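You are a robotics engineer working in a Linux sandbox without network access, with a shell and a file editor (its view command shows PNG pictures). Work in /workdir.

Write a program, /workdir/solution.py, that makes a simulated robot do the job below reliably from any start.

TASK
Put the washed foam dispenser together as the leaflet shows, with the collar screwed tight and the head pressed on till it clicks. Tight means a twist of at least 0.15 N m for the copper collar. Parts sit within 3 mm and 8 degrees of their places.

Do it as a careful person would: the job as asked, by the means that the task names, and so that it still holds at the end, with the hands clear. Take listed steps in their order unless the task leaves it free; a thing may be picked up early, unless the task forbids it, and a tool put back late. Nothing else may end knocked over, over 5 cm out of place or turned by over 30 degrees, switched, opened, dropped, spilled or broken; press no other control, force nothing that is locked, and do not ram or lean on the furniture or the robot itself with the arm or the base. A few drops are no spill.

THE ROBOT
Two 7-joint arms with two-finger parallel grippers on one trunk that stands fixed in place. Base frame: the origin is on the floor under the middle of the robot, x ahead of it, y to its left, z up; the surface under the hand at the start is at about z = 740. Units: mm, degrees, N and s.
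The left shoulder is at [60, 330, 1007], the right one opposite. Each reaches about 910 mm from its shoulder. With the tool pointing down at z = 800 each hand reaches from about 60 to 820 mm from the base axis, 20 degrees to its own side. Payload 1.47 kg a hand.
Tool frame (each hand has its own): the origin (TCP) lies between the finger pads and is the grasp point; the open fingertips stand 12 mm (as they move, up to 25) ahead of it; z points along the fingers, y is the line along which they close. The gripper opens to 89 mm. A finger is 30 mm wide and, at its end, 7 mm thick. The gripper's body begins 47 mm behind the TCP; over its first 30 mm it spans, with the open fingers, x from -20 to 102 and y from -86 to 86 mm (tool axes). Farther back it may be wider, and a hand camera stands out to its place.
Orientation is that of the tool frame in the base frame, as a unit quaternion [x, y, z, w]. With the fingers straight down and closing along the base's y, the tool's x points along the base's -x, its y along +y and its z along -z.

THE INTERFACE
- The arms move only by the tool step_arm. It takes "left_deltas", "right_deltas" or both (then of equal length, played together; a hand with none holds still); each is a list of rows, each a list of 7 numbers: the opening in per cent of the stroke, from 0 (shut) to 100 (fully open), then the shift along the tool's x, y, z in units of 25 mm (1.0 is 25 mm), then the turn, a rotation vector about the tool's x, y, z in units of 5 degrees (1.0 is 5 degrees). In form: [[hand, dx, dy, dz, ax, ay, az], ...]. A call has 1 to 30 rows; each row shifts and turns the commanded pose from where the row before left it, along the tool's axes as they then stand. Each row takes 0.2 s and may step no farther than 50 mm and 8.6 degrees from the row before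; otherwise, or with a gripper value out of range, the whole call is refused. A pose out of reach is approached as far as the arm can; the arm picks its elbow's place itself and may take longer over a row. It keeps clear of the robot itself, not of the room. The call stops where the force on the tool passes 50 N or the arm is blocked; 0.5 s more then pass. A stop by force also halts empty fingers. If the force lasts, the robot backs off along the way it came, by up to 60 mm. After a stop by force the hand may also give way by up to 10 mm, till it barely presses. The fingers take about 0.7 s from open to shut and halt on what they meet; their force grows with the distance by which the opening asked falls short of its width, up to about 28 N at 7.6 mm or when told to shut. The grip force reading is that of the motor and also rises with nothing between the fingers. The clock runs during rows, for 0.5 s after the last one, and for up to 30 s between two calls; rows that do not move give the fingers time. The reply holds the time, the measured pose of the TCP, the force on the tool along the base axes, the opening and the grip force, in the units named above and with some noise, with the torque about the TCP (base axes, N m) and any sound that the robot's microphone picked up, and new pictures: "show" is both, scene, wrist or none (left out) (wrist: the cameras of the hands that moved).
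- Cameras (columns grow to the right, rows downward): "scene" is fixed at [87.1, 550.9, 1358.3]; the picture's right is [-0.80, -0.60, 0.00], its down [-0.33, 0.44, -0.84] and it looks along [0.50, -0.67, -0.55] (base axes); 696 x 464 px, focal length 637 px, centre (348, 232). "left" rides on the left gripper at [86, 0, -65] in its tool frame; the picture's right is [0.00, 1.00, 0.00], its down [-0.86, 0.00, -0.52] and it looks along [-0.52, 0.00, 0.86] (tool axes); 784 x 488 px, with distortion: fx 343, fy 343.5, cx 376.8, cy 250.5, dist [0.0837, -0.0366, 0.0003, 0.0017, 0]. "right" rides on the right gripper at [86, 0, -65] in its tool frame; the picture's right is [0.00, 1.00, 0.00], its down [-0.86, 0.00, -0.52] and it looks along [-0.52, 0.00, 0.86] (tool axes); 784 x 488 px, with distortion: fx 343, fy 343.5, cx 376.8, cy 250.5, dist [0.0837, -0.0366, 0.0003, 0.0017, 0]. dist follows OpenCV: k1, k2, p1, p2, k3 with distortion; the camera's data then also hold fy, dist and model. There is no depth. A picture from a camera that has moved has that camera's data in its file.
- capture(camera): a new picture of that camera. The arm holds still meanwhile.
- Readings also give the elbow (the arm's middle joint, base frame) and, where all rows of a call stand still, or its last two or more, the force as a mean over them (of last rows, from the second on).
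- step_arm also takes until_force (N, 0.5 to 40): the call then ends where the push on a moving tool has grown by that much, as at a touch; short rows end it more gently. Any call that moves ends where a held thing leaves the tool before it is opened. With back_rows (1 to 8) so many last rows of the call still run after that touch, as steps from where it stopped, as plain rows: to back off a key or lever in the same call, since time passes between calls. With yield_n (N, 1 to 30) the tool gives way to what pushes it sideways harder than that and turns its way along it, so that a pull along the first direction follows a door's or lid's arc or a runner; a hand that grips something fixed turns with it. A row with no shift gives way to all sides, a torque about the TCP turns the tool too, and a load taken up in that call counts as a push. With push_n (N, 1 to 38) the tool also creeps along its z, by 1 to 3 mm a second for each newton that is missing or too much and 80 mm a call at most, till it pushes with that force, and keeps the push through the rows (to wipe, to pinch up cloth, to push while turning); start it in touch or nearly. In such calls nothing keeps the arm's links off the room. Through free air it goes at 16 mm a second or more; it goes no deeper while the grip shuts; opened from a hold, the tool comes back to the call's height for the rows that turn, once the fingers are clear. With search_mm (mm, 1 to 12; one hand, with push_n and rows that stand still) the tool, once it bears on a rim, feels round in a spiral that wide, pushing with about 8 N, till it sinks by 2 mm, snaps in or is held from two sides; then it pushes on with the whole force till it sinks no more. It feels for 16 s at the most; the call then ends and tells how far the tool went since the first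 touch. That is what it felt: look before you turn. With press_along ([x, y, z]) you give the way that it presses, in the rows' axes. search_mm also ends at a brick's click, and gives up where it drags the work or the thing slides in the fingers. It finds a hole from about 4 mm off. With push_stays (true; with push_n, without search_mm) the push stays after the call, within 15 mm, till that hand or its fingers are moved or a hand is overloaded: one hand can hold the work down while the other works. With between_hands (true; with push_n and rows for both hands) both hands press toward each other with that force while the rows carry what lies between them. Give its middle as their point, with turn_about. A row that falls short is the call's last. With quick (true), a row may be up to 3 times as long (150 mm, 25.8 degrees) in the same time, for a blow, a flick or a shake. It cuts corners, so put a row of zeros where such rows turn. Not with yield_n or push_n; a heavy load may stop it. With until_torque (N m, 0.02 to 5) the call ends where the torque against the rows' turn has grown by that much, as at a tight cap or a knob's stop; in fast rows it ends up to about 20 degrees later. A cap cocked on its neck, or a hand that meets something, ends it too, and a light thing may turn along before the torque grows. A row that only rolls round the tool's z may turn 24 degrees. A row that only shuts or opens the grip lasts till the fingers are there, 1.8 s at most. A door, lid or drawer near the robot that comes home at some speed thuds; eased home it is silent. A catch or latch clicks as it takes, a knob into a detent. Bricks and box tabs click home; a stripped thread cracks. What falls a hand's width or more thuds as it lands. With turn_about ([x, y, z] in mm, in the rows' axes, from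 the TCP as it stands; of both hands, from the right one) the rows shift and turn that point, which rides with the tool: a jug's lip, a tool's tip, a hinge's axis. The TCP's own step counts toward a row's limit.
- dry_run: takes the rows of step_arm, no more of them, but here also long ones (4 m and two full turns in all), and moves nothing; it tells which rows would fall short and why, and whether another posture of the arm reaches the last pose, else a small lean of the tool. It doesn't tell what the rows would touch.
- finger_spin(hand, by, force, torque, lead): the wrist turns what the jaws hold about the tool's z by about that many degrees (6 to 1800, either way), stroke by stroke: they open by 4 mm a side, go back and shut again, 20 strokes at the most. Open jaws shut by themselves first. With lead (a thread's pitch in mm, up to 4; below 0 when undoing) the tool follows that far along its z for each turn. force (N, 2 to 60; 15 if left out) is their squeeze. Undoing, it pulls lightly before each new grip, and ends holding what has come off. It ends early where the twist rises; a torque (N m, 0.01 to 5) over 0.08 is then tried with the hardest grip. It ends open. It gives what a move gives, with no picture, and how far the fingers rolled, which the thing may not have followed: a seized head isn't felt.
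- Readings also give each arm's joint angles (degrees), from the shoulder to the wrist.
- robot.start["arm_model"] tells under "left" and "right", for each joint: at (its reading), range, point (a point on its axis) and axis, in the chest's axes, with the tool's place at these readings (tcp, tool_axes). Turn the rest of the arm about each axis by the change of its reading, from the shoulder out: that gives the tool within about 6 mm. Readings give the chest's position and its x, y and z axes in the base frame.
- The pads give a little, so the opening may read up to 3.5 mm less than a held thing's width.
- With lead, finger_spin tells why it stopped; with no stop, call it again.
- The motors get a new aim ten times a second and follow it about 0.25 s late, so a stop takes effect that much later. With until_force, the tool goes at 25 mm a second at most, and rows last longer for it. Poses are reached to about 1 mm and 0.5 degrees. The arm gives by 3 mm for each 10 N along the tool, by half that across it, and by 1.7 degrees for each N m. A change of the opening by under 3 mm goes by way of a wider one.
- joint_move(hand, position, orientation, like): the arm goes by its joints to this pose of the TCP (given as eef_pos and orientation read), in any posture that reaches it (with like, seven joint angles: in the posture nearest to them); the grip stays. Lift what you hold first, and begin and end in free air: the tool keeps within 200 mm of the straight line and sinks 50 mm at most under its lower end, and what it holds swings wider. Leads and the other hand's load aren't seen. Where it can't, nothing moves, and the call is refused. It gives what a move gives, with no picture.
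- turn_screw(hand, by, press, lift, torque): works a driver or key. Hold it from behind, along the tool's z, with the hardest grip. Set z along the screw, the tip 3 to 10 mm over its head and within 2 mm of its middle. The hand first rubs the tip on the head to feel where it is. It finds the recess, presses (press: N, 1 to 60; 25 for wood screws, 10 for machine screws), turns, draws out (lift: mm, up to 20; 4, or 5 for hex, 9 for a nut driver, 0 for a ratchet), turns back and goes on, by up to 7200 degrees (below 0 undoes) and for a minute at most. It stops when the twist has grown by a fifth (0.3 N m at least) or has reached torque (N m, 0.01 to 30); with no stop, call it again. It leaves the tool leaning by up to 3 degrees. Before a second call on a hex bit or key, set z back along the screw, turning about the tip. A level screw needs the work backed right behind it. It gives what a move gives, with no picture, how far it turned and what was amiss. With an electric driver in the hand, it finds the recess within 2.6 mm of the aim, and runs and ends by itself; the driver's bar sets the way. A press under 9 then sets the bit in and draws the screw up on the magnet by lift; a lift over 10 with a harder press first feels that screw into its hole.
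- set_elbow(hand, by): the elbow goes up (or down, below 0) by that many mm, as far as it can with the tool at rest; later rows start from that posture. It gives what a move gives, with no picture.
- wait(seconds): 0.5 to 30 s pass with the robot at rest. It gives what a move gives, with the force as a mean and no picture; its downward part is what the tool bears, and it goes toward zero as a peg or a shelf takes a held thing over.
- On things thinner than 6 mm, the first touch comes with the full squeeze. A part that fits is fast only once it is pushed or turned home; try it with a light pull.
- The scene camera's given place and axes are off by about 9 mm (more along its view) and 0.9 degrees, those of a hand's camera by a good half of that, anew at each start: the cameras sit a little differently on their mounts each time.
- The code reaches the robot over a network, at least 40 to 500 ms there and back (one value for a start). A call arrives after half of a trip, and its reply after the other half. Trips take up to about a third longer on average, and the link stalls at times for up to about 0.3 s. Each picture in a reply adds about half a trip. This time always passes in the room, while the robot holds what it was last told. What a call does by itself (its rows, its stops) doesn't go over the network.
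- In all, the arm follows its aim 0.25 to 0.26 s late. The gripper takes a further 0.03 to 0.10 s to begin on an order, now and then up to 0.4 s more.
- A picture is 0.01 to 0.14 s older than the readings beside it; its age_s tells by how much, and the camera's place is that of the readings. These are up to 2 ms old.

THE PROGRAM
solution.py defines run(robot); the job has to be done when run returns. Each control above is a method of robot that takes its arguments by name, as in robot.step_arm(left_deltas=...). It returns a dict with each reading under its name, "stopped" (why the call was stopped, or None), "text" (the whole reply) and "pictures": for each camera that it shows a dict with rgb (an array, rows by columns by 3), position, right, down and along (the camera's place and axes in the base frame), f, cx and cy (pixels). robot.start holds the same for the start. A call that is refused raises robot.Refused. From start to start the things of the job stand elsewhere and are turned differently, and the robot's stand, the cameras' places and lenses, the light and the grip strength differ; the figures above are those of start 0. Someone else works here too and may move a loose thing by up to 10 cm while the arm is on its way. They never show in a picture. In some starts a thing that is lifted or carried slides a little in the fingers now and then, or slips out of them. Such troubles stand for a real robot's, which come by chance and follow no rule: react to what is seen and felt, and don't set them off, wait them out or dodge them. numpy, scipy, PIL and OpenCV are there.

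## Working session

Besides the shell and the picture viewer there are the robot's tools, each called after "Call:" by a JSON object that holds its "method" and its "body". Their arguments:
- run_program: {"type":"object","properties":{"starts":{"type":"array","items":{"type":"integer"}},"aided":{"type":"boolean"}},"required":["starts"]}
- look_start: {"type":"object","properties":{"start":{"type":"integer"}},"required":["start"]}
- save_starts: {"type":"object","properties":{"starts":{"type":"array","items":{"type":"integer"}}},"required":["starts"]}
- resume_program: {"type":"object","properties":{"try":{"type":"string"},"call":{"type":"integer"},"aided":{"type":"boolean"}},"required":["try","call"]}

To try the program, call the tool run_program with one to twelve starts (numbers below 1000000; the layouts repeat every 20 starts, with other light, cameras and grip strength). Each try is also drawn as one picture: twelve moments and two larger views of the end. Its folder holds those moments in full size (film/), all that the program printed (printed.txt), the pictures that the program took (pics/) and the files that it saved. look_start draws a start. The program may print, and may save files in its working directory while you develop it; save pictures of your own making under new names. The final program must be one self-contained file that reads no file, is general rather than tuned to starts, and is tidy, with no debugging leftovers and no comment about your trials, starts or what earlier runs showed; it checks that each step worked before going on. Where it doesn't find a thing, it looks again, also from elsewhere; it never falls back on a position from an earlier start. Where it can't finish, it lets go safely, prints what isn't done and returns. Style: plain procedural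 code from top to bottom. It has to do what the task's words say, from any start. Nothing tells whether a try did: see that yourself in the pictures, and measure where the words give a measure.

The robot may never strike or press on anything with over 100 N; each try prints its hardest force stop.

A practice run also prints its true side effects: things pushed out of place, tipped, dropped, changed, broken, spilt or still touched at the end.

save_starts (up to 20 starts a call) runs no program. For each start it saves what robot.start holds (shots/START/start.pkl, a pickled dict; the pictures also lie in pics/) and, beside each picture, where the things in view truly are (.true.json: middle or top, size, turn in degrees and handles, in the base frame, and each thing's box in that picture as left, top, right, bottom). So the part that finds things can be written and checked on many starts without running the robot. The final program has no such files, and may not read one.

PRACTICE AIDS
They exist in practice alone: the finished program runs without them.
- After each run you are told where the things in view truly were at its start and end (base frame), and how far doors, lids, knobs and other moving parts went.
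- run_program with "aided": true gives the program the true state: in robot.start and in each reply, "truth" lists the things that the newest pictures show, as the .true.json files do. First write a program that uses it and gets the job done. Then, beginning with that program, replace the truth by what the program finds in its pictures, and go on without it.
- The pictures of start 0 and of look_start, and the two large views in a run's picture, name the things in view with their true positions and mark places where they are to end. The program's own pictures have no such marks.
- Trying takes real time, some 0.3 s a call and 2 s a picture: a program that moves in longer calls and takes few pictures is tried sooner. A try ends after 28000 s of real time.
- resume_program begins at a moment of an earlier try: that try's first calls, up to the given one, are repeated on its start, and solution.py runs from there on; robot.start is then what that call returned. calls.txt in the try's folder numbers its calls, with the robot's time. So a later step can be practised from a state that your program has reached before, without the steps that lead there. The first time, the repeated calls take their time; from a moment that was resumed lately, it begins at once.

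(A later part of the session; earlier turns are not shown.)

```bash
cd /workdir; cat > dev/lg.sh <<'E'
#!/bin/sh
# lg.sh run from to : compact log lines between two call numbers
awk -v a=$2 -v b=$3 '/^  #/{n=substr($1,2)+0} n>=a && n<=b' runs/$1/debug.txt | sed 's/  */ /g; s/\[ /[/g; s/ \]/]/g' | cut -c1-${4:-230}
E
chmod +x dev/lg.sh; dev/lg.sh 013_start6 18 75 | grep -v "survey\| pic . *$"
```

```text
FIND (mat) -> (<[451.5 -78.9 740.] z[0. 0. 57.3]> 0.68) 
FIND (bottle) -> (<[413.3 168.5 742.7] z[0. 0. 57.3]> 0.58) 
FIND (barrel) -> (<[486.1 15.4 764.3] z[6.4 -56.9 0.2]> 0.71) 
FIND (rod) -> (<[404.7 21.8 745.6] z[-0.3 -0.2 57.3]> 0.68) 
FIND (piston) -> (<[526.6 45.6 742.8] z[14. 2. 55.5]> 0.55) 
FIND (screen) -> (<[612.4 -174.2 739.4] z[-3. 1.5 57.2]> 0.51) 
FIND (collar) -> (<[483.1 -166. 744.8] z[2.7 5. 57.]> 0.46) 
FIND (head) -> (<[363.1 90.9 740.] z[-0.6 -0.3 57.3]> 0.65) 
FIND (spring) -> (<[535.5 161.8 740.5] z[0.7 -0.6 57.3]> 0.64) 
PLAN (barrel) -> {cost:2.99 hand:right grasp:<[-19.7 -0.1 120.8] z[46.9 0.2 -32.9]> width:38.40 gape:56.40} 
 #19 t50 travel<pick_up r [499.5 -103.8 838.7] F [0.7 -0.7 -0.5] T 0.01 -0.02 w 88.9 
SLID (barrel) -> (<[486.3 15.9 764.1] z[6.4 -56.9 0.2]> 0.74) 
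 #21 t52 set_jaws<pick_up r [499.5 -103.9 838.9] F [0. 0.3 0.4] T -0.02 -0.04 w 57.0 
 #22 t56 glide<pick_up r [501.7 -104. 784.1] F [0. -0.3 0.] T 0.01 0.01 w 57.0 
 #23 t57 set_jaws<pick_up r [501.7 -104.1 784.2] F [-0.4 0.1 0.7] T 0.0 0.02 w 38.1 | barrel(494,-43,765,90,3)
 #24 t60 glide<lift r [500.3 -103.7 844.] F [0.2 0.6 0.3] T 0.02 -0.01 w 38.1 | barrel(493,-43,824,90,3)
PICK_UP (barrel) -> True 
 #25 t64 travel<carry<bring r [386.8 139.4 1158.6] F [-0.6 -0.9 -0.5] T -0.06 0.01 w 38.1 | barrel(403,130,1097,1)
 #26 t65 travel<carry<bring r [395.9 178.3 1008.] F [0.8 1.2 -0.1] T -0.03 0.01 w 38.1 | barrel(412,168,946,1)
 #27 pic r barrel(412,168,945,1)
 #28 t70 travel<look_at<carry l [439.2 315. 988.9] F [-0.3 -0.4 0.1] T -0.02 0.01 w 88.5 | barrel(413,168,946,1)
SLID (bottle) -> (<[410.1 170.7 742.5] z[0. 0. 57.3]> 0.42) 
FIT_HELD (right 1.30) -> None <[86.7 -1.2 87.4] z[-47. 0.5 -32.7]> at <[414.6 166.3 886.7] z[0.4 0.3 57.3]>
MOUTH (barrel) -> [410.1 170.7] 
 #30 t75 glide<insert r [391.7 182.9 915.1] F [0.3 0. -1.2] T -0.02 -0.04 w 38.1 | barrel(409,173,853,0)
FIT_HELD (right 0.70) -> None <[88.5 -2.1 89.5] z[-47.1 0.3 -32.6]> at <[410.2 169.7 792.3] z[0.1 -0.3 57.3]>
MOUTH (barrel) -> [410.5 170.5] 
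 #33 t77 glide<insert r [391.7 184.1 915.3] F [0.4 -0.7 0.7] T -0.02 -0.01 w 38.1 | barrel(409,174,854,0)
 #34 t79 glide<insert r [392. 183.1 903.1] F [0.7 -0.1 0.6] T 0.0 -0.03 w 38.1 stopped in row 7 (right hand): FORCE | bottle(413,169,803,0,-83) barrel(409,173,841,0)
 #35 t81 glide<lift r [390.7 183.3 907.1] F [0.1 1. 0.4] T 0.05 0.02 w 38.1 | bottle(414,168,803,0,-83) barrel(408,173,845,0)
FIT_HELD (right 0.70) -> None <[89.4 -1.5 86.3] z[-46.9 0.3 -32.9]> at <[408.1 172.5 784.5] z[-0.4 0.2 57.3]>
MOUTH (barrel) -> [410.1 170.6] 
 #38 t83 glide<insert r [393.5 181.1 908.4] F [0.6 0.5 0.4] T 0.0 -0.03 w 38.1 | bottle(414,168,802,0,-83) barrel(410,172,846,0)
 #39 t85 glide<insert r [395.6 180.2 900.5] F [0.3 -0.8 0.2] T -0.03 -0.03 w 38.1 stopped in row 6 (right hand): FORCE | bottle(414,168,803,0,-83) barrel(412,170,839,0)
 #40 t86 glide<lift r [393.4 180.1 904.7] F [0.3 0.5 -0.6] T -0.03 -0.02 w 38.1 | bottle(414,168,802,0,-83) barrel(410,171,843,0)
FIT_HELD (right 0.70) -> None <[89.2 -1.2 87.9] z[-47.2 0.4 -32.5]> at <[411.5 170.1 781.] z[0.5 -0.2 57.3]>
MOUTH (barrel) -> [409.9 170.2] 
 #43 t88 glide<insert r [391.3 181. 903.2] F [0. -0.2 0.2] T -0.01 -0.01 w 38.1 | barrel(408,171,842,0)
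 #44 t90 glide<insert r [392. 181. 902.5] F [0.2 -1.2 0.3] T 0.0 -0.01 w 38.1 stopped in row 3 (right hand): FORCE | bottle(414,168,803,0,-83) barrel(409,171,841,0)
 #45 t91 glide<lift r [390.3 182.1 906.5] F [0.3 -0.1 0.] T 0.03 -0.03 w 38.1 | barrel(408,172,845,0)
FIT_HELD (right 0.70) -> None <[87.5 -1.1 86.6] z[-47.2 0.4 -32.5]> at <[409.8 170.5 785.3] z[-0. -0. 57.3]>
MOUTH (barrel) -> [410. 170.] 
 #48 t93 glide<insert r [390.3 182.1 906.5] F [0.1 -0.4 0.1] T -0.03 -0.05 w 38.1 
 #49 t94 glide<insert r [390.8 181. 903.3] F [-0.2 0.1 0.3] T -0.01 0.02 w 38.1 stopped in row 3 (right hand): FORCE | barrel(408,171,842,0)
 #50 t96 glide<lift r [390. 180.5 907.5] F [0.5 -0.4 -1.1] T 0.0 0.0 w 38.1 | barrel(407,171,846,0)
FIT_HELD (right 0.70) -> None <[86.9 -0.5 89.9] z[-46. 0.5 -34.2]> at <[413.2 169.6 784.8] z[-1.7 1.1 57.3]>
MOUTH (barrel) -> [410.1 170.7] 
 #53 t98 glide<insert r [390.5 178.6 908.8] F [1. 0.1 0.4] T 0.01 0.01 w 38.1 | barrel(406,170,846,2)
 #54 t100 glide<insert r [391.3 179.1 903.4] F [0.1 -1. 0.6] T -0.04 0.01 w 38.1 stopped in row 4 (right hand): FORCE | bottle(413,168,803,0,-83) barrel(407,170,841,2)
 #55 t101 glide<lift r [391.4 178.9 907.8] F [0. -0.4 -0.2] T 0.02 0.0 w 38.1 | bottle(414,168,803,0,-83) barrel(407,170,845,2)
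FIT_HELD (right 0.70) -> None <[88.1 -1.7 87.4] z[-46.7 0.3 -33.2]> at <[406.5 170.5 784.5] z[1. -0.7 57.3]>
MOUTH (barrel) -> [410.1 170.7] 
 #58 t103 glide<insert r [393.5 181.1 906.9] F [-0.6 0.2 0.5] T 0.0 -0.01 w 38.1 | barrel(410,172,845,1)
 #59 t104 glide<insert r [394.2 181.4 902.2] F [0.1 -0.7 -0.4] T -0.01 0.04 w 38.1 stopped in row 4 (right hand): FORCE | barrel(410,172,840,1)
 #60 t106 glide<lift r [392.9 181.2 906.5] F [0.9 0.3 -0.7] T -0.03 0.01 w 38.1 | bottle(414,168,802,0,-83) barrel(409,172,845,1)
FIT_HELD (right 0.70) -> None <[89.3 -2. 85.5] z[-47.1 0.3 -32.6]> at <[408.7 171.6 783.8] z[0.6 -0.4 57.3]>
MOUTH (barrel) -> [410.2 170.5] 
 #63 t108 glide<insert r [392.7 181.2 905.9] F [-0.8 -0.1 -0.4] T 0.02 -0.02 w 38.1 | barrel(409,172,844,0)
 #64 t110 glide<insert r [394.6 180.7 901.2] F [1.3 -0.2 -0.5] T -0.02 0.0 w 38.1 stopped in row 4 (right hand): FORCE | bottle(414,169,803,0,-83) barrel(411,171,839,0)
 #65 t111 glide<lift r [393.6 182. 905.6] F [0.3 -0.2 0.] T 0.0 0.01 w 38.1 | bottle(414,168,803,0,-83) barrel(410,172,844,0)
FIT_HELD (right 0.70) -> None <[88.4 -1.3 88.7] z[-46.5 0.4 -33.4]> at <[412.7 170.1 782.] z[-0.8 0.6 57.3]>
MOUTH (barrel) -> [409.9 170.4] 
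 #68 t113 glide<insert r [392.4 180.1 905.6] F [0.2 -0.1 0.8] T -0.02 0.0 w 38.1 | barrel(409,171,844,1)
 #69 t115 glide<insert r [393.3 180.1 901.7] F [0.8 0.3 0.8] T 0.03 0.0 w 38.1 stopped in row 4 (right hand): FORCE | bottle(414,169,803,0,-83) barrel(409,171,840,1)
 #70 t116 glide<lift r [393.1 180.3 906.7] F [0.6 0.4 -0.6] T -0.01 0.03 w 38.1 | bottle(414,168,803,0,-83) barrel(409,171,845,1)
 #71 t120 glide<lift r [392.9 181.1 1039.1] F [-0.5 0.1 -0.2] T 0.01 -0.01 w 38.1 | barrel(409,172,977,1)
INSERT (right 38.40) -> False 
 #72 t122 travel<put_down<bring l [241.4 520. 1059.7] F [-0.4 -0.1 0.2] T 0.03 0.01 w 88.5 | barrel(410,171,977,1)
 #73 t125 travel<put_down<bring r [385.5 140.8 1189.1] F [-0.3 1.4 -0.1] T 0.0 -0.02 w 38.1 | barrel(402,132,1127,1)
 #74 t128 travel<put_down<bring r [516.9 148.3 975.3] F [-0.6 -0.3 0.] T -0.01 0.0 w 38.1 | barrel(486,201,954,88,-30)
 #75 t129 travel<put_down<bring r [531.9 185.5 826.2] F [0.4 -1.6 -0.4] T -0.01 0.03 w 38.1 | barrel(501,238,804,88,-26)
```

```bash
cd /workdir; dev/lg.sh 013_start6 76 148 200 | grep -v "survey[^|]*$\| pic . *$\|^FIND" | head -40
```

```text
 #76 t135 glide<put_down r [533. 184.6 779.5] F [0.4 0.1 -0.9] T 0.0 0.03 w 38.1 | barrel(502,237,758,88,-26)
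 #77 t136 set_jaws<let_go r [533. 184.6 779.5] F [0.2 -0.2 -0.5] T 0.02 -0.01 w 48.9 | barrel(503,237,752,81,-60)
 #78 t138 glide<lift r [531.1 184.4 825.7] F [-0.1 -0.3 0.] T -0.01 -0.01 w 48.9 
 #79 t139 set_jaws<let_go r [531. 184.5 825.5] F [0.2 0. 0.2] T -0.03 -0.01 w 57.6 
PLAN (barrel) -> {cost:2.49 hand:left grasp:<[-19.7 -0. 120.8] z[46.9 0. -32.9]> width:38.40 gape:56.40} 
 #101 t185 travel<pick_up r [240.1 -520.1 1060.2] F [0.7 -0.2 -0.8] T -0.01 -0.02 w 88.6 
 #102 t187 travel<pick_up l [532. 186. 836.1] F [-0.2 -0.3 0.1] T 0.01 -0.01 w 88.5 
SLID (barrel) -> (<[472.2 287.2 744.5] z[28.6 -48.9 8.4]> 0.41) 
 #104 t190 set_jaws<pick_up l [531.6 186.5 836.3] F [0.7 -0.7 -0.4] T -0.02 0.02 w 56.8 
 #105 t193 glide<pick_up l [529.6 187.1 781.7] F [0. 1.3 0.1] T -0.03 0.0 w 56.8 
 #106 t194 set_jaws<pick_up l [529.8 187.2 781.] F [1.2 -0.4 -0.2] T 0.02 -0.01 w 38.2 | barrel(501,237,752,82,-62)
 #107 t197 glide<lift l [531.1 186.7 840.7] F [1. 0.2 -0.3] T 0.0 -0.04 w 38.2 | barrel(503,236,811,82,-62)
PICK_UP (barrel) -> True 
 #108 t201 travel<carry<bring l [408.3 149.5 1078.1] F [0.7 0.3 -0.2] T -0.01 -0.02 w 38.2 | bottle(449,79,773,87,-167) barrel(412,169,1017,1) rod(401,-7,755,102,46) head(329,37,757,180,171)
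 #109 t202 travel<carry<bring l [408.6 148.8 1007.7] F [0.1 -0.2 0.1] T 0.04 0.03 w 38.2 | barrel(413,169,947,1)
 #110 pic l barrel(413,169,946,1)
 #111 t207 travel<look_at<carry r [514. 31.3 952.] F [0.1 0.6 0.2] T 0.0 0.01 w 88.6 | barrel(413,169,947,1)
SLID (bottle) -> (<[409.2 172.8 742.5] z[0. 0. 57.3]> 0.04) 
 #113 t210 travel<carry<bring r [239.7 -519.8 1059.5] F [-0.2 0.1 -0.5] T -0.02 0.01 w 88.6 
 #114 t211 travel<survey<carry l [458.2 343.7 1117.5] F [0. 1.4 -0.9] T 0.02 0.02 w 38.2 | barrel(463,363,1056,1)
 #115 t214 travel<survey<carry l [240.1 520.2 1059.5] F [0.6 0.1 0.6] T -0.02 0.0 w 38.2 | barrel(220,487,1008,56,59)
 #133 t245 travel<survey<search r [413.2 41.6 1040.7] F [-0.2 0.9 0.2] T 0.0 -0.01 w 88.6 | barrel(219,487,1008,56,59)
 #134 pic r barrel(220,487,1008,56,59)
Traceback (most recent call last):
 File "solution.py", line 1530, in run
 try: _run(_Spy(robot))
 ~~~~^^^^^^^^^^^^^
 File "solution.py", line 1478, in run
 bring(robot, name, done)
 ~~~~~^^^^^^^^^^^^^^^^^^^
 File "solution.py", line 1305, in bring
 views = direct and carry(robot, hand, width, done)
 ~~~~~^^^^^^^^^^^^^^^^^^^^^^^^^^
 File "solution.py", line 1223, in carry
 File "solution.py", line 970, in find_bottle
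 search(robot, locate(["bottle"], views))
 ~~~~~~^^^^^^^^^^^^^^^^^^^^^^^^^^^^^^^^^^
 File "solution.py", line 964, in search
 raise RuntimeError("can't find the " + " and the ".join(names))
```

```bash
cd /workdir && for s in 22 4 27 21 9 5 10; do echo "== $s"; grep -v "^  #\|^FIT_HELD\|^MOUTH\|^SLID\|^PLAN\|^\[(\|^TORQUE\|True" runs/013_start$s/debug.txt | grep -v "^FIND (\(mat\|barrel\|rod\|piston\|screen\|head\|spring\))\|^    \|^  File\|^Traceback" | sed 's/  */ /g; s/\[ /[/g; s/ \]/]/g; s/z\[0. 0. 57.3\]//; s/ON_BOTTLE/ON/' | cut -c1-90 | tr '\n' ';' | cut -c1-1300; echo; done
```

```text
== 22
FIND (bottle) -> (<[465.9 133.2 742.4] > 0.57) ;FIND (collar) -> (<[301.1 107.7 741.7] z[0.8 0.3 57.3]> 0.53) ;ON (barrel) -> 1.88 ;ON (rod) -> 10.97 ;PICK_UP (rod) -> False ;FIND (bottle) -> (<[466. 133.1 740.3] > 0.34) ;FIND (collar) -> (<[301.3 107.3 741.1] z[1.1 1. 57.3]> 0.54) ;ON (rod) -> 4.88 ;RuntimeError: there is no way to grip the rod;;

== 4
FIND (bottle) -> (<[576.2 153. 741.1] > 0.57) ;FIND (collar) -> (<[361.6 -214.1 740.7] z[-0.3 0.9 57.3]> 0.51) ;ON (barrel) -> 1.45 ;ON (rod) -> 11.10 ;PICK_UP (rod) -> False ;FIND (bottle) -> (<[576.1 153. 739.8] > 0.40) ;FIND (collar) -> (<[361.6 -214.1 740.2] z[0.3 0.7 57.3]> 0.52) ;ON (rod) -> -0.97 ;coil 0.28455088;ON (spring) -> 0 ;ON (piston) -> -2.53 ;ON (screen) -> -0.52 ;FIND (bottle) -> (<[575.8 153.1 740.1] > 0.39) ;FIND (collar) -> (<[467. -60.2 776.3] z[-17.2 0.7 -54.7]> 0.40) ;RuntimeError: there is no way to grip the collar;;

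== 27
FIND (bottle) -> (<[518.5 191.1 742.4] > 0.53) ;FIND (collar) -> (<[519.6 -164.5 744.] z[-0.9 -7.1 56.8]> 0.49) ;FIND (bottle) -> (<[518.6 191.2 741.3] > 0.51) ;FIND (collar) -> (<[519.3 -164.6 743.8] z[0. -6.7 56.9]> 0.50) ;ON (barrel) -> -0.19 ;ON (rod) -> 0.91 ;coil 0.7055347;ON (spring) -> 0 ;ON (piston) -> -1.36 ;ON (screen) -> -0.71 ;INSERT (left 47.30) -> False ;FIND (bottle) -> (<[519.6 191.6 739.8] > 0.31) ;FIND (bottle) -> (<[519.3 192. 740.1] > 0.31) ;FIND (bottle) -> (<[514.8 168.7 740.3] > 0.16) ;FIND (bottle) -> (<[519.6 191.7 740.1] > 0.27) ;RuntimeError: can't find the bottle;;

== 21
FIND (bottle) -> (<[442.1 206.3 741.1] > 0.55) ;FIND (collar) -> (<[588.8 -103.7 740.3] z[-0.9 0.6 57.3]> 0.51) ;ON (barrel) -> -0.08 ;ON (rod) -> -0.11 ;coil 0.47792232;ON (spring) -> 0 ;ON (piston) -> 0.12 ;ON (screen) -> 3.72 ;ON (screen) -> -1.45 ;ON (collar) -> -0.02 ;RuntimeError: the right arm was held up;;

== 9
FIND (bottle) -> (<[509.1 377.5 742.2] > 0.51) ;FIND (collar) -> (<[397.5 142.5 744.8] z[-3.4 -4.6 57.]> 0.44) ;INSERT (left 38.40) -> False ;FIND (bottle) -> (<[509.7 377.6 740.4] > 0.48) ;FIND (collar) -> (<[398.1 142.1 742.9] z[-7.8 -0.7 56.8]> 0.46) ;ON (barrel) -> -0.03 ;ON (rod) -> -1.22 ;coil 0.39404634;ON (spring) -> 0 ;ON (piston) -> -1.91 ;ON (screen) -> -0.83 ;ON (collar) -> 0.49 ;ON (collar 111) -> None ;KeyError: 'collar';;

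== 5
FIND (bottle) -> (<[485.5 259.4 741.8] > 0.57) ;FIND (collar) -> (<[406.5 -168.5 743.8] z[-0. -4.5 57.1]> 0.43) ;ON (barrel) -> 0.93 ;ON (rod) -> 6.13 ;PICK_UP (rod) -> False ;FIND (bottle) -> (<[485.8 259.2 740.8] > 0.29) ;FIND (bottle) -> (<[475.5 267.2 740.3] > 0.18) ;FIND (bottle) -> (<[486.1 258.8 740.7] > 0.34) ;FIND (collar) -> (<[406.6 -167.5 742.6] z[-2.1 -6.2 56.9]> 0.43) ;ON (rod) -> -0.46 ;coil 0.32368878;ON (spring) -> 0 ;INSERT (left 16) -> False ;FIND (bottle) -> (<[486. 259.2 741.1] > 0.29) ;FIND (bottle) -> (<[475.4 267.5 741.] > 0.17) ;FIND (bottle) -> (<[485.9 259.1 740.5] > 0.36) ;FIND (collar) -> (<[407.1 -167.7 742.8] z[-3.7 -6.7 56.8]> 0.43) ;ON (piston) -> -1.14 ;FIND (bottle) -> (<[486. 259.2 740.9] > 0.33) ;FIND (bottle) -> (<[486.1 259.2 740.5] > 0.31) ;FIND (bottle) -> (<[485.8 259.4 740.9] > 0.36) ;FIND (collar) -> (<[406.9 -161.1 766.3] z[0.5 -28.6 -49.6]> 0.38) ;ON (screen) -> -1.67 ;RuntimeError: there is no way to grip the collar;;

== 10
FIND (bottle) -> (<[555.3 314.9 741.1] > 0.57) ;FIND (collar) -> (<[356.2 51.2 740.] z[0.4 2.2 57.3]> 0.55) ;ON (barrel) -> -1.28 ;INSERT (left 8) -> False ;FIND (bottle) -> (<[555.1 314.5 740.5] > 0.34) ;FIND (collar) -> (<[356.4 51.2 740.1] z[0.1 1.6 57.3]> 0.55) ;ON (rod) -> 5.01 ;PICK_UP (rod) -> False ;FIND (bottle) -> (<[546.3 305.4 738.6] > 0.20) ;FIND (bottle) -> (<[539.3 318.9 740.6] > 0.18) ;FIND (bottle) -> (<[555.3 314.7 739.8] > 0.44) ;FIND (collar) -> (<[356.2 51.1 739.9] z[0.6 1.3 57.3]> 0.54) ;ON (rod) -> 2.23 ;coil 0.025170514;ON (spring) -> 0 ;ON (piston) -> 0.44 ;ON (screen) -> 0.46 ;ON (collar) -> 0.19 ;ON (collar 111) -> -0.45 ;ON (head) -> 3.23 ;ON (head) -> 3.87 ;ON (head) -> 3.28 ;ON (head) -> 2.48 ;ON (head 140) -> 20.05 ;
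```

```bash
cd /workdir && n=$(grep -B1 PLAN_SCREW runs/013_start10/debug.txt | grep -o "#[0-9]*" | head -1); awk '/PLAN_SCREW/{p=1} p' runs/013_start10/debug.txt | sed 's/  */ /g; s/\[ /[/g; s/ \]/]/g; s/ piston([^)]*)//; s/ screen([^)]*)//; s/ barrel([^)]*)//' | awk '/ON_BOTTLE/{exit} {print}' | awk 'NR<16 || /twist|TORQUE|tighten|release/' | grep -v "torque<" | cut -c1-250
```

```text
PLAN_SCREWING () -> {cost:4.27 hand:left side:276 hold:<[554.1 302.9 831.3] z[-5.5 52.1 -23.3]>} 
 #343 t644 travel<hold_bottle<screw_collar l [558.7 310.7 1004.3] F [0.4 0.1 0.6] T 0.03 -0.01 w 57.1 
 #344 t647 travel<hold_bottle<screw_collar l [239.7 520.1 1059.9] F [0.1 -0.8 0.5] T -0.01 0.03 w 57.1 
 #345 t650 travel<hold_bottle<screw_collar r [497.9 145.1 823.1] F [0.7 -0.3 -0.3] T 0.03 0.02 w 88.6 
 #346 t654 travel<hold_bottle<screw_collar r [567.7 171.6 892.5] F [-0.7 -0.5 -0.2] T -0.02 -0.02 w 88.6 
 #347 t656 travel<hold_bottle<screw_collar r [559.7 252.4 856.4] F [-0.3 -0.9 0.3] T 0.01 0.0 w 88.6 
 #348 pic r 
SLID (bottle) -> (<[552.7 315.5 741.2] z[0. 0. 57.3]> 0.27) 
 #349 t660 glide<hold_bottle r [553.4 303.3 831.4] F [-0.5 0.2 -0.5] T -0.02 0.01 w 88.6 
 #350 t662 set_jaws<hold_bottle r [553.6 303.2 831.5] F [-0.2 -0.2 -0.9] T -0.03 -0.04 w 66.1 
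 #351 t663 set_jaws<hold_bottle r [553.9 302.8 831.3] F [0.4 -0.5 0.3] T -0.03 0.0 w 59.1 | bottle(552,314,803,0,30) rod(552,313,845,0) spring(552,314,840,0) collar(552,314,876,0,-24)
 #352 t664 set_jaws<screw_collar l [239.8 520.4 1060.1] F [0.6 0.4 -0.5] T -0.01 0.02 w 55.7 
 #353 t667 travel<screw_collar<run l [552.8 314.3 958.2] F [0.1 0.2 -0.2] T 0.0 0.01 w 55.7 | bottle(553,314,803,0,30) collar(553,314,876,0,-24)
 #354 pic l 
 #355 t671 glide<lift l [553.2 314.8 883.2] F [0.1 0. 0.4] T 0.03 -0.02 w 55.7 | collar(552,314,876,0,-24)
 #358 t678 twist<stroke l [553. 314.8 881.9] F [-1.4 0.2 3.] T -0.03 -0.04 w 47.8 | bottle(553,314,802,0,30) collar(553,314,875,0,-120)
 #362 t688 twist<stroke l [552.4 314.2 881.7] F [-1.2 -0.3 1.] T -0.02 0.0 w 47.3 | bottle(553,315,803,0,30) rod(552,313,845,0) collar(553,315,875,0,144)
 #366 t698 twist<stroke l [552.3 314.3 882.1] F [-0.2 0.6 -0.4] T 0.0 -0.01 w 47.1 | collar(553,314,874,0,48)
 #370 t708 twist<stroke l [552.8 314.7 882.5] F [-2.1 -2. -0.7] T 0.02 -0.04 w 47.7 | bottle(553,315,803,0,30) rod(552,314,845,0) collar(553,315,873,0,-48)
 #374 t718 twist<stroke l [552.7 314.5 883.] F [0.2 -0.7 2.7] T 0.0 -0.05 w 48.1 | bottle(553,315,802,0,30) rod(552,313,845,0) collar(553,315,872,0,-144)
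 #378 t728 twist<stroke l [552.7 314.3 883.4] F [-2.9 -1.4 3.4] T 0.03 -0.01 w 47.6 | bottle(553,315,803,0,30) rod(552,314,845,0) collar(553,315,871,0,119)
 #382 t738 twist<stroke l [553.1 315. 883.2] F [0.2 0.3 2.8] T -0.01 -0.01 w 47.6 | collar(553,314,871,0,23)
 #386 t748 twist<stroke l [552.6 314.7 883.4] F [-1.1 0.2 2.] T -0.03 -0.03 w 47.7 | collar(553,314,870,0,-73)
 #390 t758 twist<stroke l [553.2 315. 884.] F [-0.7 -0.1 2.8] T -0.03 -0.03 w 47.9 | bottle(553,314,802,0,30) collar(553,314,869,0,-169)
 #394 t768 twist<stroke l [552.5 314.6 883.7] F [-1.4 -2.9 2.7] T -0.01 -0.01 w 47.2 | collar(553,315,868,0,95)
 #398 t778 twist<stroke l [552.9 314.4 883.8] F [-1.6 -0.8 2.] T -0.03 0.0 w 47.4 | collar(553,315,867,0,-1)
 #402 t786 twist<stroke l [552.9 314.3 884.5] F [0.3 -2.1 -0.6] T -0.05 0.04 w 47.5 stopped in row 5 (left hand): the torque grew by the amount asked | bottle(552,315,803,0,30) rod(552,314,845,0) collar(552,315,867,0,-22)
 #403 t787 set_jaws<tighten l [552.9 314.7 884.6] F [-0.2 -0.4 -0.3] T 0.0 0.03 w 56.5 | bottle(552,314,802,0,30) rod(552,313,845,0) collar(552,314,867,0,-22)
 #404 t789 glide<tighten l [553. 315.5 883.4] F [0.6 0.5 -0.7] T 0.02 0.02 w 56.5 
TORQUE (left) -> -0.01 
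 #408 t795 set_jaws<tighten l [552.7 315. 883.7] F [-2.1 -1.8 2.8] T 0.0 -0.06 w 48.1 | bottle(553,315,802,0,30) rod(553,314,845,0) spring(553,314,840,0) collar(553,315,867,0,-22)
 #409 t800 twist<tighten l [552.6 315. 884.] F [-0.6 -0.5 0.6] T 0.06 -0.09 w 48.1 stopped in row 13 (left hand): the torque grew by the amount asked | bottle(553,315,803,0,30) rod(552,314,845,0) spring(552,314,840,0) collar(553,315,867,0,-28)
TORQUE (left) -> -0.04 
 #413 t805 twist<tighten l [552.7 315.2 884.] F [-0.2 0.4 -0.4] T -0.12 0.14 w 48.1 stopped in row 4 (left hand): the torque grew by the amount asked | collar(553,315,867,0,-29)
TORQUE (left) -> -0.04 
 #417 t812 twist<tighten l [553.1 315.2 884.] F [-0.2 0.6 -0.4] T -0.05 0.0 w 48.1 stopped in row 7 (left hand): the torque grew by the amount asked | bottle(553,315,803,0,28) rod(553,314,845,0) spring(553,314,840,0) collar(553,315,867,0,-31)
TORQUE (left) -> 0.01 
 #421 t818 twist<tighten l [553.3 315.5 883.9] F [0.3 -1. 0.6] T 0.09 -0.08 w 48.1 stopped in row 4 (left hand): the torque grew by the amount asked | bottle(553,315,802,0,28) spring(553,315,840,0) collar(553,315,867,0,-32)
TORQUE (left) -> -0.02 
 #425 t823 twist<tighten l [553.2 315.7 883.9] F [0.7 0.7 -0.6] T 0.08 -0.07 w 48.1 stopped in row 5 (left hand): the torque grew by the amount asked | bottle(553,315,803,0,27) collar(553,315,867,0,-33)
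TORQUE (left) -> -0.06 
 #429 t834 twist<tighten l [553.4 315.9 884.] F [-1.1 0.8 -0.1] T -0.04 -0.03 w 47.0 stopped in row 21 (left hand): the torque grew by the amount asked | bottle(554,315,803,0,26) collar(554,315,867,0,-36)
TORQUE (left) -> -0.03 
 #433 t839 set_jaws<tighten l [553.4 316. 884.] F [-0.4 -0.4 0.2] T -0.01 -0.01 w 56.3 | bottle(554,315,802,0,26)
 #436 t844 twist<stroke l [552.7 315.7 882.9] F [0.9 -0.1 0.2] T -0.07 0.1 w 47.3 stopped in row 2 (left hand): the torque grew by the amount asked | bottle(553,315,803,0,26) collar(553,315,867,0,-36)
 #437 t845 set_jaws<tighten l [552.7 315.7 882.9] F [-0.7 0. -0.6] T 0.01 0.0 w 56.0 | bottle(554,315,803,0,26) collar(554,315,867,0,-37)
 #438 t846 glide<tighten l [552.9 314.4 883.] F [-0.3 -0.1 -0.2] T 0.02 0.03 w 56.0 
TORQUE (left) -> 0.02 
 #442 t852 set_jaws<tighten l [552.9 315.2 883.9] F [1.7 1.5 0.2] T -0.25 0.28 w 47.4 | bottle(553,315,803,0,26) spring(553,314,840,0) collar(553,315,867,0,-36)
 #443 t853 twist<tighten l [553.3 315.1 883.8] F [1.2 0.8 0.4] T 0.21 -0.24 w 47.4 stopped in row 4 (left hand): the torque grew by the amount asked | bottle(554,315,803,0,25) collar(554,315,867,0,-37)
TORQUE (left) -> 0.05 
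 #447 t859 twist<tighten l [553.8 315.2 883.6] F [0.8 0.5 0.8] T -0.23 0.28 w 47.4 stopped in row 4 (left hand): the torque grew by the amount asked | collar(554,315,867,0,-38)
TORQUE (left) -> 0.08 
 #451 t864 twist<tighten l [553.6 315.1 883.6] F [1.3 0.5 0.1] T -0.02 0.0 w 47.4 stopped in row 3 (left hand): the torque grew by the amount asked | bottle(554,315,803,0,24) spring(553,314,840,0)
TORQUE (left) -> -0.02 
 #455 t869 twist<tighten l [553.8 315.3 883.6] F [0. 0.3 -0.4] T 0.0 -0.04 w 47.4 stopped in row 4 (left hand): the torque grew by the amount asked | spring(553,315,840,0) collar(554,315,867,0,-39)
TORQUE (left) -> 0.00 
 #459 t874 twist<tighten l [554. 315.4 883.6] F [0.3 0. -0.2] T 0.26 -0.26 w 47.4 stopped in row 4 (left hand): the torque grew by the amount asked | bottle(554,315,803,0,23)
TORQUE (left) -> 0.05 
 #463 t880 twist<tighten l [554. 315.6 883.6] F [-0.6 -0.1 0.4] T 0.25 -0.29 w 47.4 stopped in row 3 (left hand): the torque grew by the amount asked | rod(553,315,845,0) spring(554,315,840,0) collar(554,315,867,0,-40)
TORQUE (left) -> -0.10 
 #467 t885 set_jaws<tighten l [554.1 315.6 883.6] F [-0.1 -0.8 -0.1] T 0.02 0.01 w 56.5 
 #470 t889 twist<stroke l [553.2 315.1 883.] F [0.7 0.4 0.4] T -0.1 0.1 w 47.1 stopped in row 2 (left hand): the torque grew by the amount asked | bottle(553,315,802,0,23) collar(553,315,867,0,-40)
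 #471 t890 set_jaws<tighten l [553.2 315.1 883.] F [-0.2 -0.1 0.5] T 0.02 0.03 w 56.0 | bottle(554,315,802,0,23) rod(554,314,845,0) spring(554,314,840,0) collar(554,315,867,0,-40)
 #472 t891 glide<tighten l [552.7 314.7 883.1] F [1.3 -0.3 0.9] T 0.01 0.01 w 56.0 | bottle(554,315,803,0,23) spring(554,315,840,0)
TORQUE (left) -> -0.02 
 #476 t897 set_jaws<tighten l [552.9 315.5 883.3] F [0.1 1.5 0.] T 0.18 -0.2 w 47.4 | bottle(554,315,803,0,23) spring(553,314,840,0)
 #477 t900 twist<tighten l [553. 315.5 883.3] F [0.2 0.6 1.] T 0.26 -0.32 w 47.0 stopped in row 6 (left hand): the torque grew by the amount asked | bottle(554,315,803,0,22) rod(554,314,845,0) spring(554,314,840,0)
TORQUE (left) -> 0.09 
 #481 t905 twist<tighten l [553.1 315.8 883.2] F [0.9 0.6 -0.5] T 0.03 -0.05 w 47.0 stopped in row 4 (left hand): the torque grew by the amount asked | rod(554,314,845,0) spring(554,315,840,0) collar(554,315,867,0,-41)
TORQUE (left) -> -0.01 
 #485 t910 twist<tighten l [553.2 316. 883.2] F [-0.8 -0.5 -0.4] T 0.23 -0.25 w 47.0 stopped in row 4 (left hand): the torque grew by the amount asked | bottle(554,315,803,0,21)
TORQUE (left) -> -0.09 
 #489 t916 twist<tighten l [553.3 316.5 882.9] F [0.9 0.1 0.5] T 0.0 0.0 w 47.0 stopped in row 6 (left hand): the torque grew by the amount asked | bottle(554,316,803,0,20) rod(554,315,845,0) collar(554,316,867,0,-43)
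TORQUE (left) -> -0.04 
 #493 t922 twist<tighten l [553.5 316.9 883.] F [-1.1 0.5 0.2] T -0.03 -0.01 w 47.0 stopped in row 5 (left hand): the torque grew by the amount asked | bottle(555,316,803,0,20) collar(555,316,867,0,-44)
TORQUE (left) -> -0.06 
 #497 t928 twist<tighten l [553.7 317. 883.] F [0.2 0. 0.] T 0.03 0.0 w 47.0 stopped in row 4 (left hand): the torque grew by the amount asked | bottle(555,316,803,0,19)
TORQUE (left) -> 0.02 
 #501 t933 set_jaws<tighten l [553.7 316.9 883.4] F [0.4 -0.3 -0.6] T -0.08 0.0 w 56.7 
 #504 t936 twist<stroke l [553.7 316. 883.8] F [-0.4 -0.7 0.] T -0.19 0.19 w 47.8 stopped in row 2 (left hand): the torque grew by the amount asked 
 #505 t938 set_jaws<tighten l [553.8 316. 883.8] F [0.6 -0.3 -0.3] T -0.04 0.01 w 56.6 | bottle(555,316,803,0,19) collar(555,316,867,0,-44)
 #506 t939 glide<tighten l [552.7 315. 882.9] F [-0.6 -0.3 -0.7] T 0.02 0.0 w 56.6 | bottle(555,316,802,0,19)
TORQUE (left) -> 0.01 
 #510 t945 set_jaws<tighten l [553.1 316. 883.8] F [0.9 2.3 2.7] T 0.0 -0.01 w 47.9 | bottle(554,316,803,0,19) collar(554,315,867,0,-44)
 #511 t946 twist<tighten l [553.2 315.9 883.8] F [0.9 1. 1.] T -0.07 0.01 w 47.9 stopped in row 3 (left hand): the torque grew by the amount asked | bottle(554,315,803,0,18) rod(554,314,845,0) collar(554,315,867,0,-45)
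TORQUE (left) -> 0.01 
 #515 t951 twist<tighten l [553.5 316. 883.7] F [-0.6 0.1 0.2] T 0.01 -0.03 w 47.9 stopped in row 4 (left hand): the torque grew by the amount asked 
TORQUE (left) -> 0.00 
 #519 t956 twist<tighten l [553.3 316. 883.7] F [1. 0.4 1.6] T 0.0 -0.01 w 47.9 stopped in row 3 (left hand): the torque grew by the amount asked | rod(554,314,845,0) collar(554,315,867,0,-46)
TORQUE (left) -> -0.02 
 #523 t962 twist<tighten l [553.4 316.2 883.7] F [-0.5 0.1 1.] T 0.07 -0.06 w 47.9 stopped in row 4 (left hand): the torque grew by the amount asked | bottle(554,316,803,0,17) collar(555,316,867,0,-46)
TORQUE (left) -> 0.00 
 #527 t967 twist<tighten l [553.5 316.3 883.7] F [-0.1 0.1 1.3] T 0.01 -0.07 w 47.9 stopped in row 4 (left hand): the torque grew by the amount asked | bottle(555,316,802,0,16) collar(555,316,867,0,-47)
TORQUE (left) -> 0.00 
 #531 t972 twist<tighten l [553.4 316.7 883.5] F [-0.9 -1. 1.] T -0.18 0.12 w 47.9 stopped in row 3 (left hand): the torque grew by the amount asked 
TORQUE (left) -> 0.09 
 #535 t977 set_jaws<tighten l [553.4 316.7 883.5] F [-0.1 0.7 0.4] T -0.01 0.0 w 55.8 
 #538 t981 twist<stroke l [554.1 315.4 883.6] F [1.2 -0.4 1.] T -0.16 0.17 w 48.2 stopped in row 2 (left hand): the torque grew by the amount asked | bottle(554,315,803,0,16) rod(554,314,845,0) collar(554,315,867,0,-47)
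 #539 t983 set_jaws<tighten l [554.2 315.7 883.6] F [-0.6 0. 0.5] T 0.02 0.01 w 56.3 | bottle(555,316,803,0,16) rod(554,315,845,0) collar(555,316,867,0,-47)
 #540 t984 glide<tighten l [552.3 314.6 883.2] F [-0.6 0. 0.3] T 0.0 -0.01 w 56.3 | collar(555,315,867,0,-47)
TORQUE (left) -> -0.01 
 #544 t990 set_jaws<tighten l [553. 315.8 883.9] F [2. 1.4 1.2] T 0.06 -0.06 w 48.2 | bottle(554,315,803,0,16) rod(554,314,845,0) collar(554,315,867,0,-47)
 #545 t991 twist<tighten l [553.4 315.7 883.8] F [1.2 1.5 0.2] T -0.2 0.23 w 48.2 stopped in row 4 (left hand): the torque grew by the amount asked | bottle(555,315,803,0,15) collar(555,315,867,0,-48)
TORQUE (left) -> 0.06 
 #549 t996 twist<tighten l [553.5 315.9 883.8] F [0.2 0.2 -0.2] T -0.19 0.14 w 48.2 stopped in row 4 (left hand): the torque grew by the amount asked | collar(555,315,867,0,-49)
TORQUE (left) -> 0.06 
 #553 t1002 twist<tighten l [553.4 316.1 883.9] F [0.7 -0.2 -0.2] T 0.19 -0.18 w 48.2 stopped in row 4 (left hand): the torque grew by the amount asked | bottle(555,315,803,0,14)
TORQUE (left) -> -0.06 
 #557 t1012 twist<tighten l [553.5 316.6 883.7] F [0.4 0.5 -0.7] T 0.04 -0.03 w 47.3 stopped in row 26 (left hand): the torque grew by the amount asked | bottle(555,315,803,0,13) collar(555,315,867,0,-51)
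TORQUE (left) -> -0.00 
 #561 t1018 twist<tighten l [553.6 316.7 883.7] F [0.4 0.5 0.] T 0.16 -0.13 w 47.3 stopped in row 4 (left hand): the torque grew by the amount asked | rod(554,315,845,0)
TORQUE (left) -> -0.01 
 #565 t1023 twist<tighten l [553.7 316.9 883.7] F [-0.2 0.5 -0.2] T -0.24 0.15 w 47.3 stopped in row 3 (left hand): the torque grew by the amount asked | bottle(555,315,803,0,12) spring(555,315,840,0) collar(555,315,867,0,-52)
TORQUE (left) -> 0.08 
 #569 t1028 set_jaws<tighten l [553.8 316.8 883.7] F [1.1 0.3 -0.3] T 0.0 0.0 w 56.3 | bottle(555,315,802,0,12)
 #572 t1032 twist<stroke l [553.6 316. 884.1] F [0.4 0.7 0.4] T -0.11 0.13 w 48.0 stopped in row 2 (left hand): the torque grew by the amount asked | spring(554,314,840,0)
 #573 t1033 set_jaws<tighten l [553.6 316.1 884.1] F [0. -0.4 0.1] T 0.0 0.03 w 56.6 | spring(555,315,840,0)
 #574 t1035 glide<tighten l [553.5 314.5 882.9] F [-0.6 0.1 -0.3] T 0.01 0.01 w 56.6 
TORQUE (left) -> -0.00 
 #578 t1040 set_jaws<tighten l [553.7 315.6 883.7] F [2. 1.3 0.1] T 0.06 -0.04 w 47.4 | spring(554,314,840,0) collar(554,315,867,0,-52)
 #579 t1042 twist<tighten l [554. 315.5 883.7] F [1.2 1.1 0.] T 0.12 -0.12 w 47.4 stopped in row 4 (left hand): the torque grew by the amount asked | collar(555,315,867,0,-52)
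TORQUE (left) -> 0.03 
 #583 t1047 twist<tighten l [554.1 315.7 883.6] F [-0.1 0.7 0.3] T 0.03 0.02 w 47.4 stopped in row 4 (left hand): the torque grew by the amount asked | bottle(555,315,803,0,11) collar(555,315,867,0,-53)
TORQUE (left) -> -0.02 
 #587 t1052 twist<tighten l [554.2 315.9 883.6] F [-0.3 -0.3 0.7] T 0.19 -0.17 w 47.4 stopped in row 5 (left hand): the torque grew by the amount asked | spring(554,315,840,0)
TORQUE (left) -> -0.06 
 #591 t1058 twist<tighten l [554.2 315.8 883.7] F [1.1 -0.4 0.4] T 0.24 -0.19 w 47.4 stopped in row 5 (left hand): the torque grew by the amount asked | bottle(555,315,803,0,10) spring(555,315,840,0) collar(555,315,867,0,-54)
TORQUE (left) -> -0.09 
 #595 t1070 twist<tighten l [554.6 316. 883.6] F [0. -0.3 -0.1] T 0.18 -0.2 w 47.3 | bottle(555,315,803,0,9) rod(555,314,845,0) spring(555,314,840,0) collar(555,315,867,0,-56)
TORQUE (left) -> 0.23 
 #599 t1075 set_jaws<tighten l [554.5 316.2 883.6] F [-0.2 -0.1 0.1] T 0.0 -0.03 w 56.3 | bottle(555,315,803,0,10) collar(555,315,867,0,-55)
 #601 t1079 set_jaws<release_bottle r [552.6 304.2 831.4] F [0.5 0.1 0.8] T -0.06 -0.01 w 88.2 | bottle(555,315,802,0,10) rod(555,314,845,0)
 #602 t1082 travel<release_bottle<screw_collar l [239.8 519.6 1059.9] F [0.2 0.1 -0.4] T -0.01 0.01 w 56.3 
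 #603 t1084 glide<release_bottle r [560.7 253.9 856.3] F [0. 0.9 0.] T -0.03 0.0 w 88.2 
 #604 t1086 travel<release_bottle<screw_collar r [601.8 -219. 1036.7] F [-0.2 0.2 0.4] T 0.0 -0.01 w 88.2 
 #605 t1089 travel<release_bottle<screw_collar r [239.8 -520.5 1060.1] F [0.7 0. 0.2] T -0.03 0.02 w 88.2 
```

```bash
cd /workdir; grep "torque<" runs/013_start10/debug.txt | sed 's/.* T //; s/ w.*//' | tr '\n' ',' | cut -c1-1200; echo; dev/lg.sh 013_start10 605 805 210 | sed 's/ rod([^)]*)//; s/ spring([^)]*)//; s/ collar([^)]*)//; s/ barrel([^)]*)//' | grep -v "survey[^|]*$\| pic . *$\|^FIND\|travel[^|]*$\|^SLID\|^PICK" | awk 'NR<26 || /press_head|ON_BOT/'
```

```text
-0.01 0.01,0.01 0.02,-0.02 -0.06,-0.15 0.17,-0.09 0.16,0.13 -0.21,0.08 -0.09,-0.05 0.04,-0.16 0.24,-0.14 0.18,0.17 -0.15,-0.01 -0.06,0.07 -0.11,-0.08 0.1,-0.06 0.1,-0.16 0.17,-0.04 0.03,0.03 -0.09,-0.3 0.32,0.0 0.05,0.2 -0.19,0.02 -0.03,0.02 -0.01,0.01 0.0,-0.05 -0.01,-0.04 0.0,0.25 -0.23,-0.05 0.03,0.29 -0.28,-0.01 0.0,-0.29 0.27,-0.01 -0.01,0.24 -0.2,-0.24 0.25,-0.01 0.03,0.26 -0.24,-0.03 -0.03,-0.06 0.07,0.24 -0.25,-0.02 0.02,-0.27 0.24,-0.02 0.01,0.02 -0.01,-0.04 0.01,-0.04 0.0,0.03 -0.03,0.0 0.02,0.23 -0.23,-0.25 0.24,-0.01 0.02,0.24 -0.22,0.03 -0.03,-0.29 0.24,-0.01 0.0,0.21 -0.2,-0.05 0.03,-0.27 0.24,0.21 -0.18,-0.05 0.06,-0.34 0.3,-0.25 0.26,0.03 -0.05,0.29 -0.2,0.01 -0.01,0.02 0.03,-0.01 -0.02,0.24 -0.27,0.03 -0.07,-0.25 0.27,0.23 -0.19,0.03 -0.02,-0.25 0.25,-0.27 0.25,-0.06 0.13,0.26 -0.27,0.1 -0.1,-0.12 0.14,0.03 -0.07,0.22 -0.16,0.02 0.01,-0.24 0.19,-0.06 0.08,0.25 -0.21,0.08 -0.08,-0.02 -0.01,-0.02 -0.02,0.01 0.01,-0.08 0.07,0.21 -0.24,0.05 -0.07,-0.03 0.04,0.18 -0.19,0.03 0.0,0.07 -0.05,-0.19 0.2,-0.06 0.02,-0.21 0.2,-0.01 0.01,0.21 -0.2,0.05 -0.08,-0.23 0.14,0.16 -0.1,0.04 -0.06,0.22 -0.18,-0.01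 0.04,0.02 0.02,-0.01 0.0,-0.02 0.01,0.08 -0.09,-0.21 0.19,0.23 -0.21,-0.

 #607 t1094 set_jaws<look_at l [538.3 399. 1020.9] F [0.9 -1. 0.2] T -0.01 0.0 w 88.9 
[(-9.4, 0.49, 326), (-9.1, 0.48, 322), (1.4, 0.26, 338), (8.9, 0.27, 337), (16.8, 0.25, 412), (17.0, 0.26, 413), (25.8, 0.22, 446), (32.4, 0.2, 450), (38.5, 0.2, 449), (46.6, 0.19, 453), (50.0, 0.19, 451)]
ON_BOTTLE (collar 111) -> -0.45 
PLAN (head) -> {cost:0.26 hand:left grasp:<[0. -0. 44.7] z[0. -0. -57.3]> width:30 gape:48} 
 #617 t1118 set_jaws<pick_up l [501.5 210.3 838.7] F [-0.1 -0.4 -0.1] T 0.03 -0.01 w 48.2 
 #618 t1122 glide<pick_up l [502.7 211.5 783.3] F [-0.4 -0.4 0.7] T -0.05 -0.04 w 48.2 
 #619 t1123 set_jaws<pick_up l [502.8 211.5 783.4] F [0.3 1. 0.2] T 0.02 -0.02 w 31.5 | head(498,200,757,0,65)
 #620 t1126 glide<lift l [502.3 210.4 843.4] F [-0.3 -0.5 -0.5] T 0.01 0.0 w 31.5 | head(497,199,817,0,65)
 #621 t1128 travel<carry<bring l [554.9 316.2 1049.9] F [0.8 0.7 -0.9] T 0.03 -0.03 w 31.2 | head(557,304,1023,2,100)
 #622 t1129 travel<carry<bring l [554.9 315.5 979.6] F [-0.1 0.2 0.8] T 0.0 0.01 w 31.2 | head(557,304,953,2,100)
 #624 t1133 travel<look_at<carry r [545.4 -181.3 1103.8] F [0. 0. -0.2] T 0.02 0.03 w 88.2 | head(558,304,953,2,100)
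FIT_HELD (left 1.30) -> None <[0.1 -2.1 42.9] z[0.4 0.2 -57.3]> at <[557.2 316.3 936.7] z[-0. -0.4 57.3]>
MOUTH (head) -> [556.4 315.7] 
 #627 t1138 glide<insert l [554. 315.9 961.5] F [0.1 0.6 0.2] T -0.02 0.0 w 31.2 | head(556,304,935,2,100)
 #628 pic l head(556,303,935,2,100)
FIT_HELD (left 0.70) -> None <[-0.7 -1.6 42.2] z[0.7 0.2 -57.3]> at <[555.7 316.3 918.7] z[0. -0.3 57.3]>
MOUTH (head) -> [556.2 315.5] 
 #630 t1140 glide<insert l [554.6 315.1 961.5] F [0.3 0.4 -0.6] T -0.01 0.01 w 31.2 | head(557,303,935,1,100)
 #631 t1143 glide<insert l [554.5 315.3 946.1] F [-0.2 -0.8 0.1] T -0.03 0.01 w 31.2 stopped in row 9 (left hand): FORCE | piston(555,315,882,2) screen(555,314,903,3) he
 #632 t1144 glide<lift l [554.4 315.4 950.1] F [-0.6 0.5 0.4] T -0.02 -0.01 w 31.2 | piston(555,315,886,2) screen(555,314,906,3) head(557,303,923,1,100)
FIT_HELD (left 0.70) -> None <[-0.5 -1.7 43.3] z[0.2 0.5 -57.3]> at <[556.3 315.3 906.8] z[-0.4 0.4 57.3]>
MOUTH (head) -> [556.2 315.] 
 #635 t1147 glide<insert l [554.6 313.9 949.7] F [-1.6 0.1 -0.1] T -0.01 0.01 w 31.2 | bottle(555,315,803,0,10) piston(555,314,886,3) screen(554,313,906,3) head(557,302,923,2,100)
 #636 t1148 glide<insert l [555.5 314.2 945.4] F [-0.2 0.1 -0.2] T 0.01 0.0 w 31.2 stopped in row 4 (left hand): FORCE | piston(555,314,882,1) scre
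 #637 t1150 glide<lift l [554.7 313.6 949.7] F [1.1 0.4 -1.] T 0.01 0.03 w 31.2 | piston(555,314,885,3) screen(555,313,906,3) collar(555,315,867,0,
ON_BOTTLE (head) -> 3.23 
ON_BOTTLE (head) -> 3.87 
ON_BOTTLE (head) -> 3.28 
ON_BOTTLE (head) -> 2.48 
 #784 t1361 set_jaws<press_head l [552.3 313.5 1007.1] F [0.3 1. -0.6] T -0.05 0.0 w 0.2 
 #785 t1363 glide<press_head l [552.2 311.7 967.1] F [-0.7 0.2 0.] T 0.01 0.0 w 0.2 
 #786 t1365 glide<press_head l [552.2 313.3 958.6] F [-0.1 -0.2 -0.4] T 0.02 0.0 w 0.2 stopped in row 8 (left hand): FORCE | piston(551,312,881,1) screen(552,312,902,3) 
 #787 t1367 glide<press_head l [552.4 313. 958.6] F [-0.6 -0.3 0.9] T -0.01 0.02 w 0.2 stopped in row 4 (left hand): FORCE | screen(551,311,902,3)
 #788 t1368 glide<press_head l [552.7 313.3 958.5] F [-0.5 0.5 1.5] T 0.0 0.02 w 0.2 stopped in row 3 (left hand): FORCE | screen(552,312,902,3) head(555,301,917,2,105)
 #789 t1370 glide<press_head l [553.1 313.3 958.4] F [-0.2 -0.9 0.] T 0.0 0.02 w 0.2 stopped in row 4 (left hand): FORCE 
 #790 t1371 glide<press_head l [552.6 313.2 958.3] F [-0.6 -0.2 1.] T -0.02 0.01 w 0.2 stopped in row 4 (left hand): FORCE | screen(551,311,902,3)
 #791 t1373 glide<press_head l [553. 313.2 958.2] F [-0.3 0.2 2.3] T -0.01 -0.02 w 0.2 stopped in row 3 (left hand): FORCE | screen(552,311,902,3)
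 #792 t1374 glide<press_head l [552.2 313.1 958.3] F [0.5 -0.2 0.8] T 0.01 -0.03 w 0.2 stopped in row 4 (left hand): FORCE | screen(551,311,902,3) head(555,301,917,1,105)
 #793 t1376 glide<press_head l [552.4 313.1 958.3] F [0.9 -0.8 0.4] T 0.03 0.01 w 0.2 stopped in row 4 (left hand): FORCE | piston(551,311,881,1)
 #794 t1379 glide<press_head l [551. 312.9 1008.1] F [0.4 -0.6 0.3] T 0.04 -0.01 w 0.2 | piston(551,312,881,0) screen(551,312,902,3) head(554,301,917,1,105)
ON_BOTTLE (head 140) -> 20.05 
```

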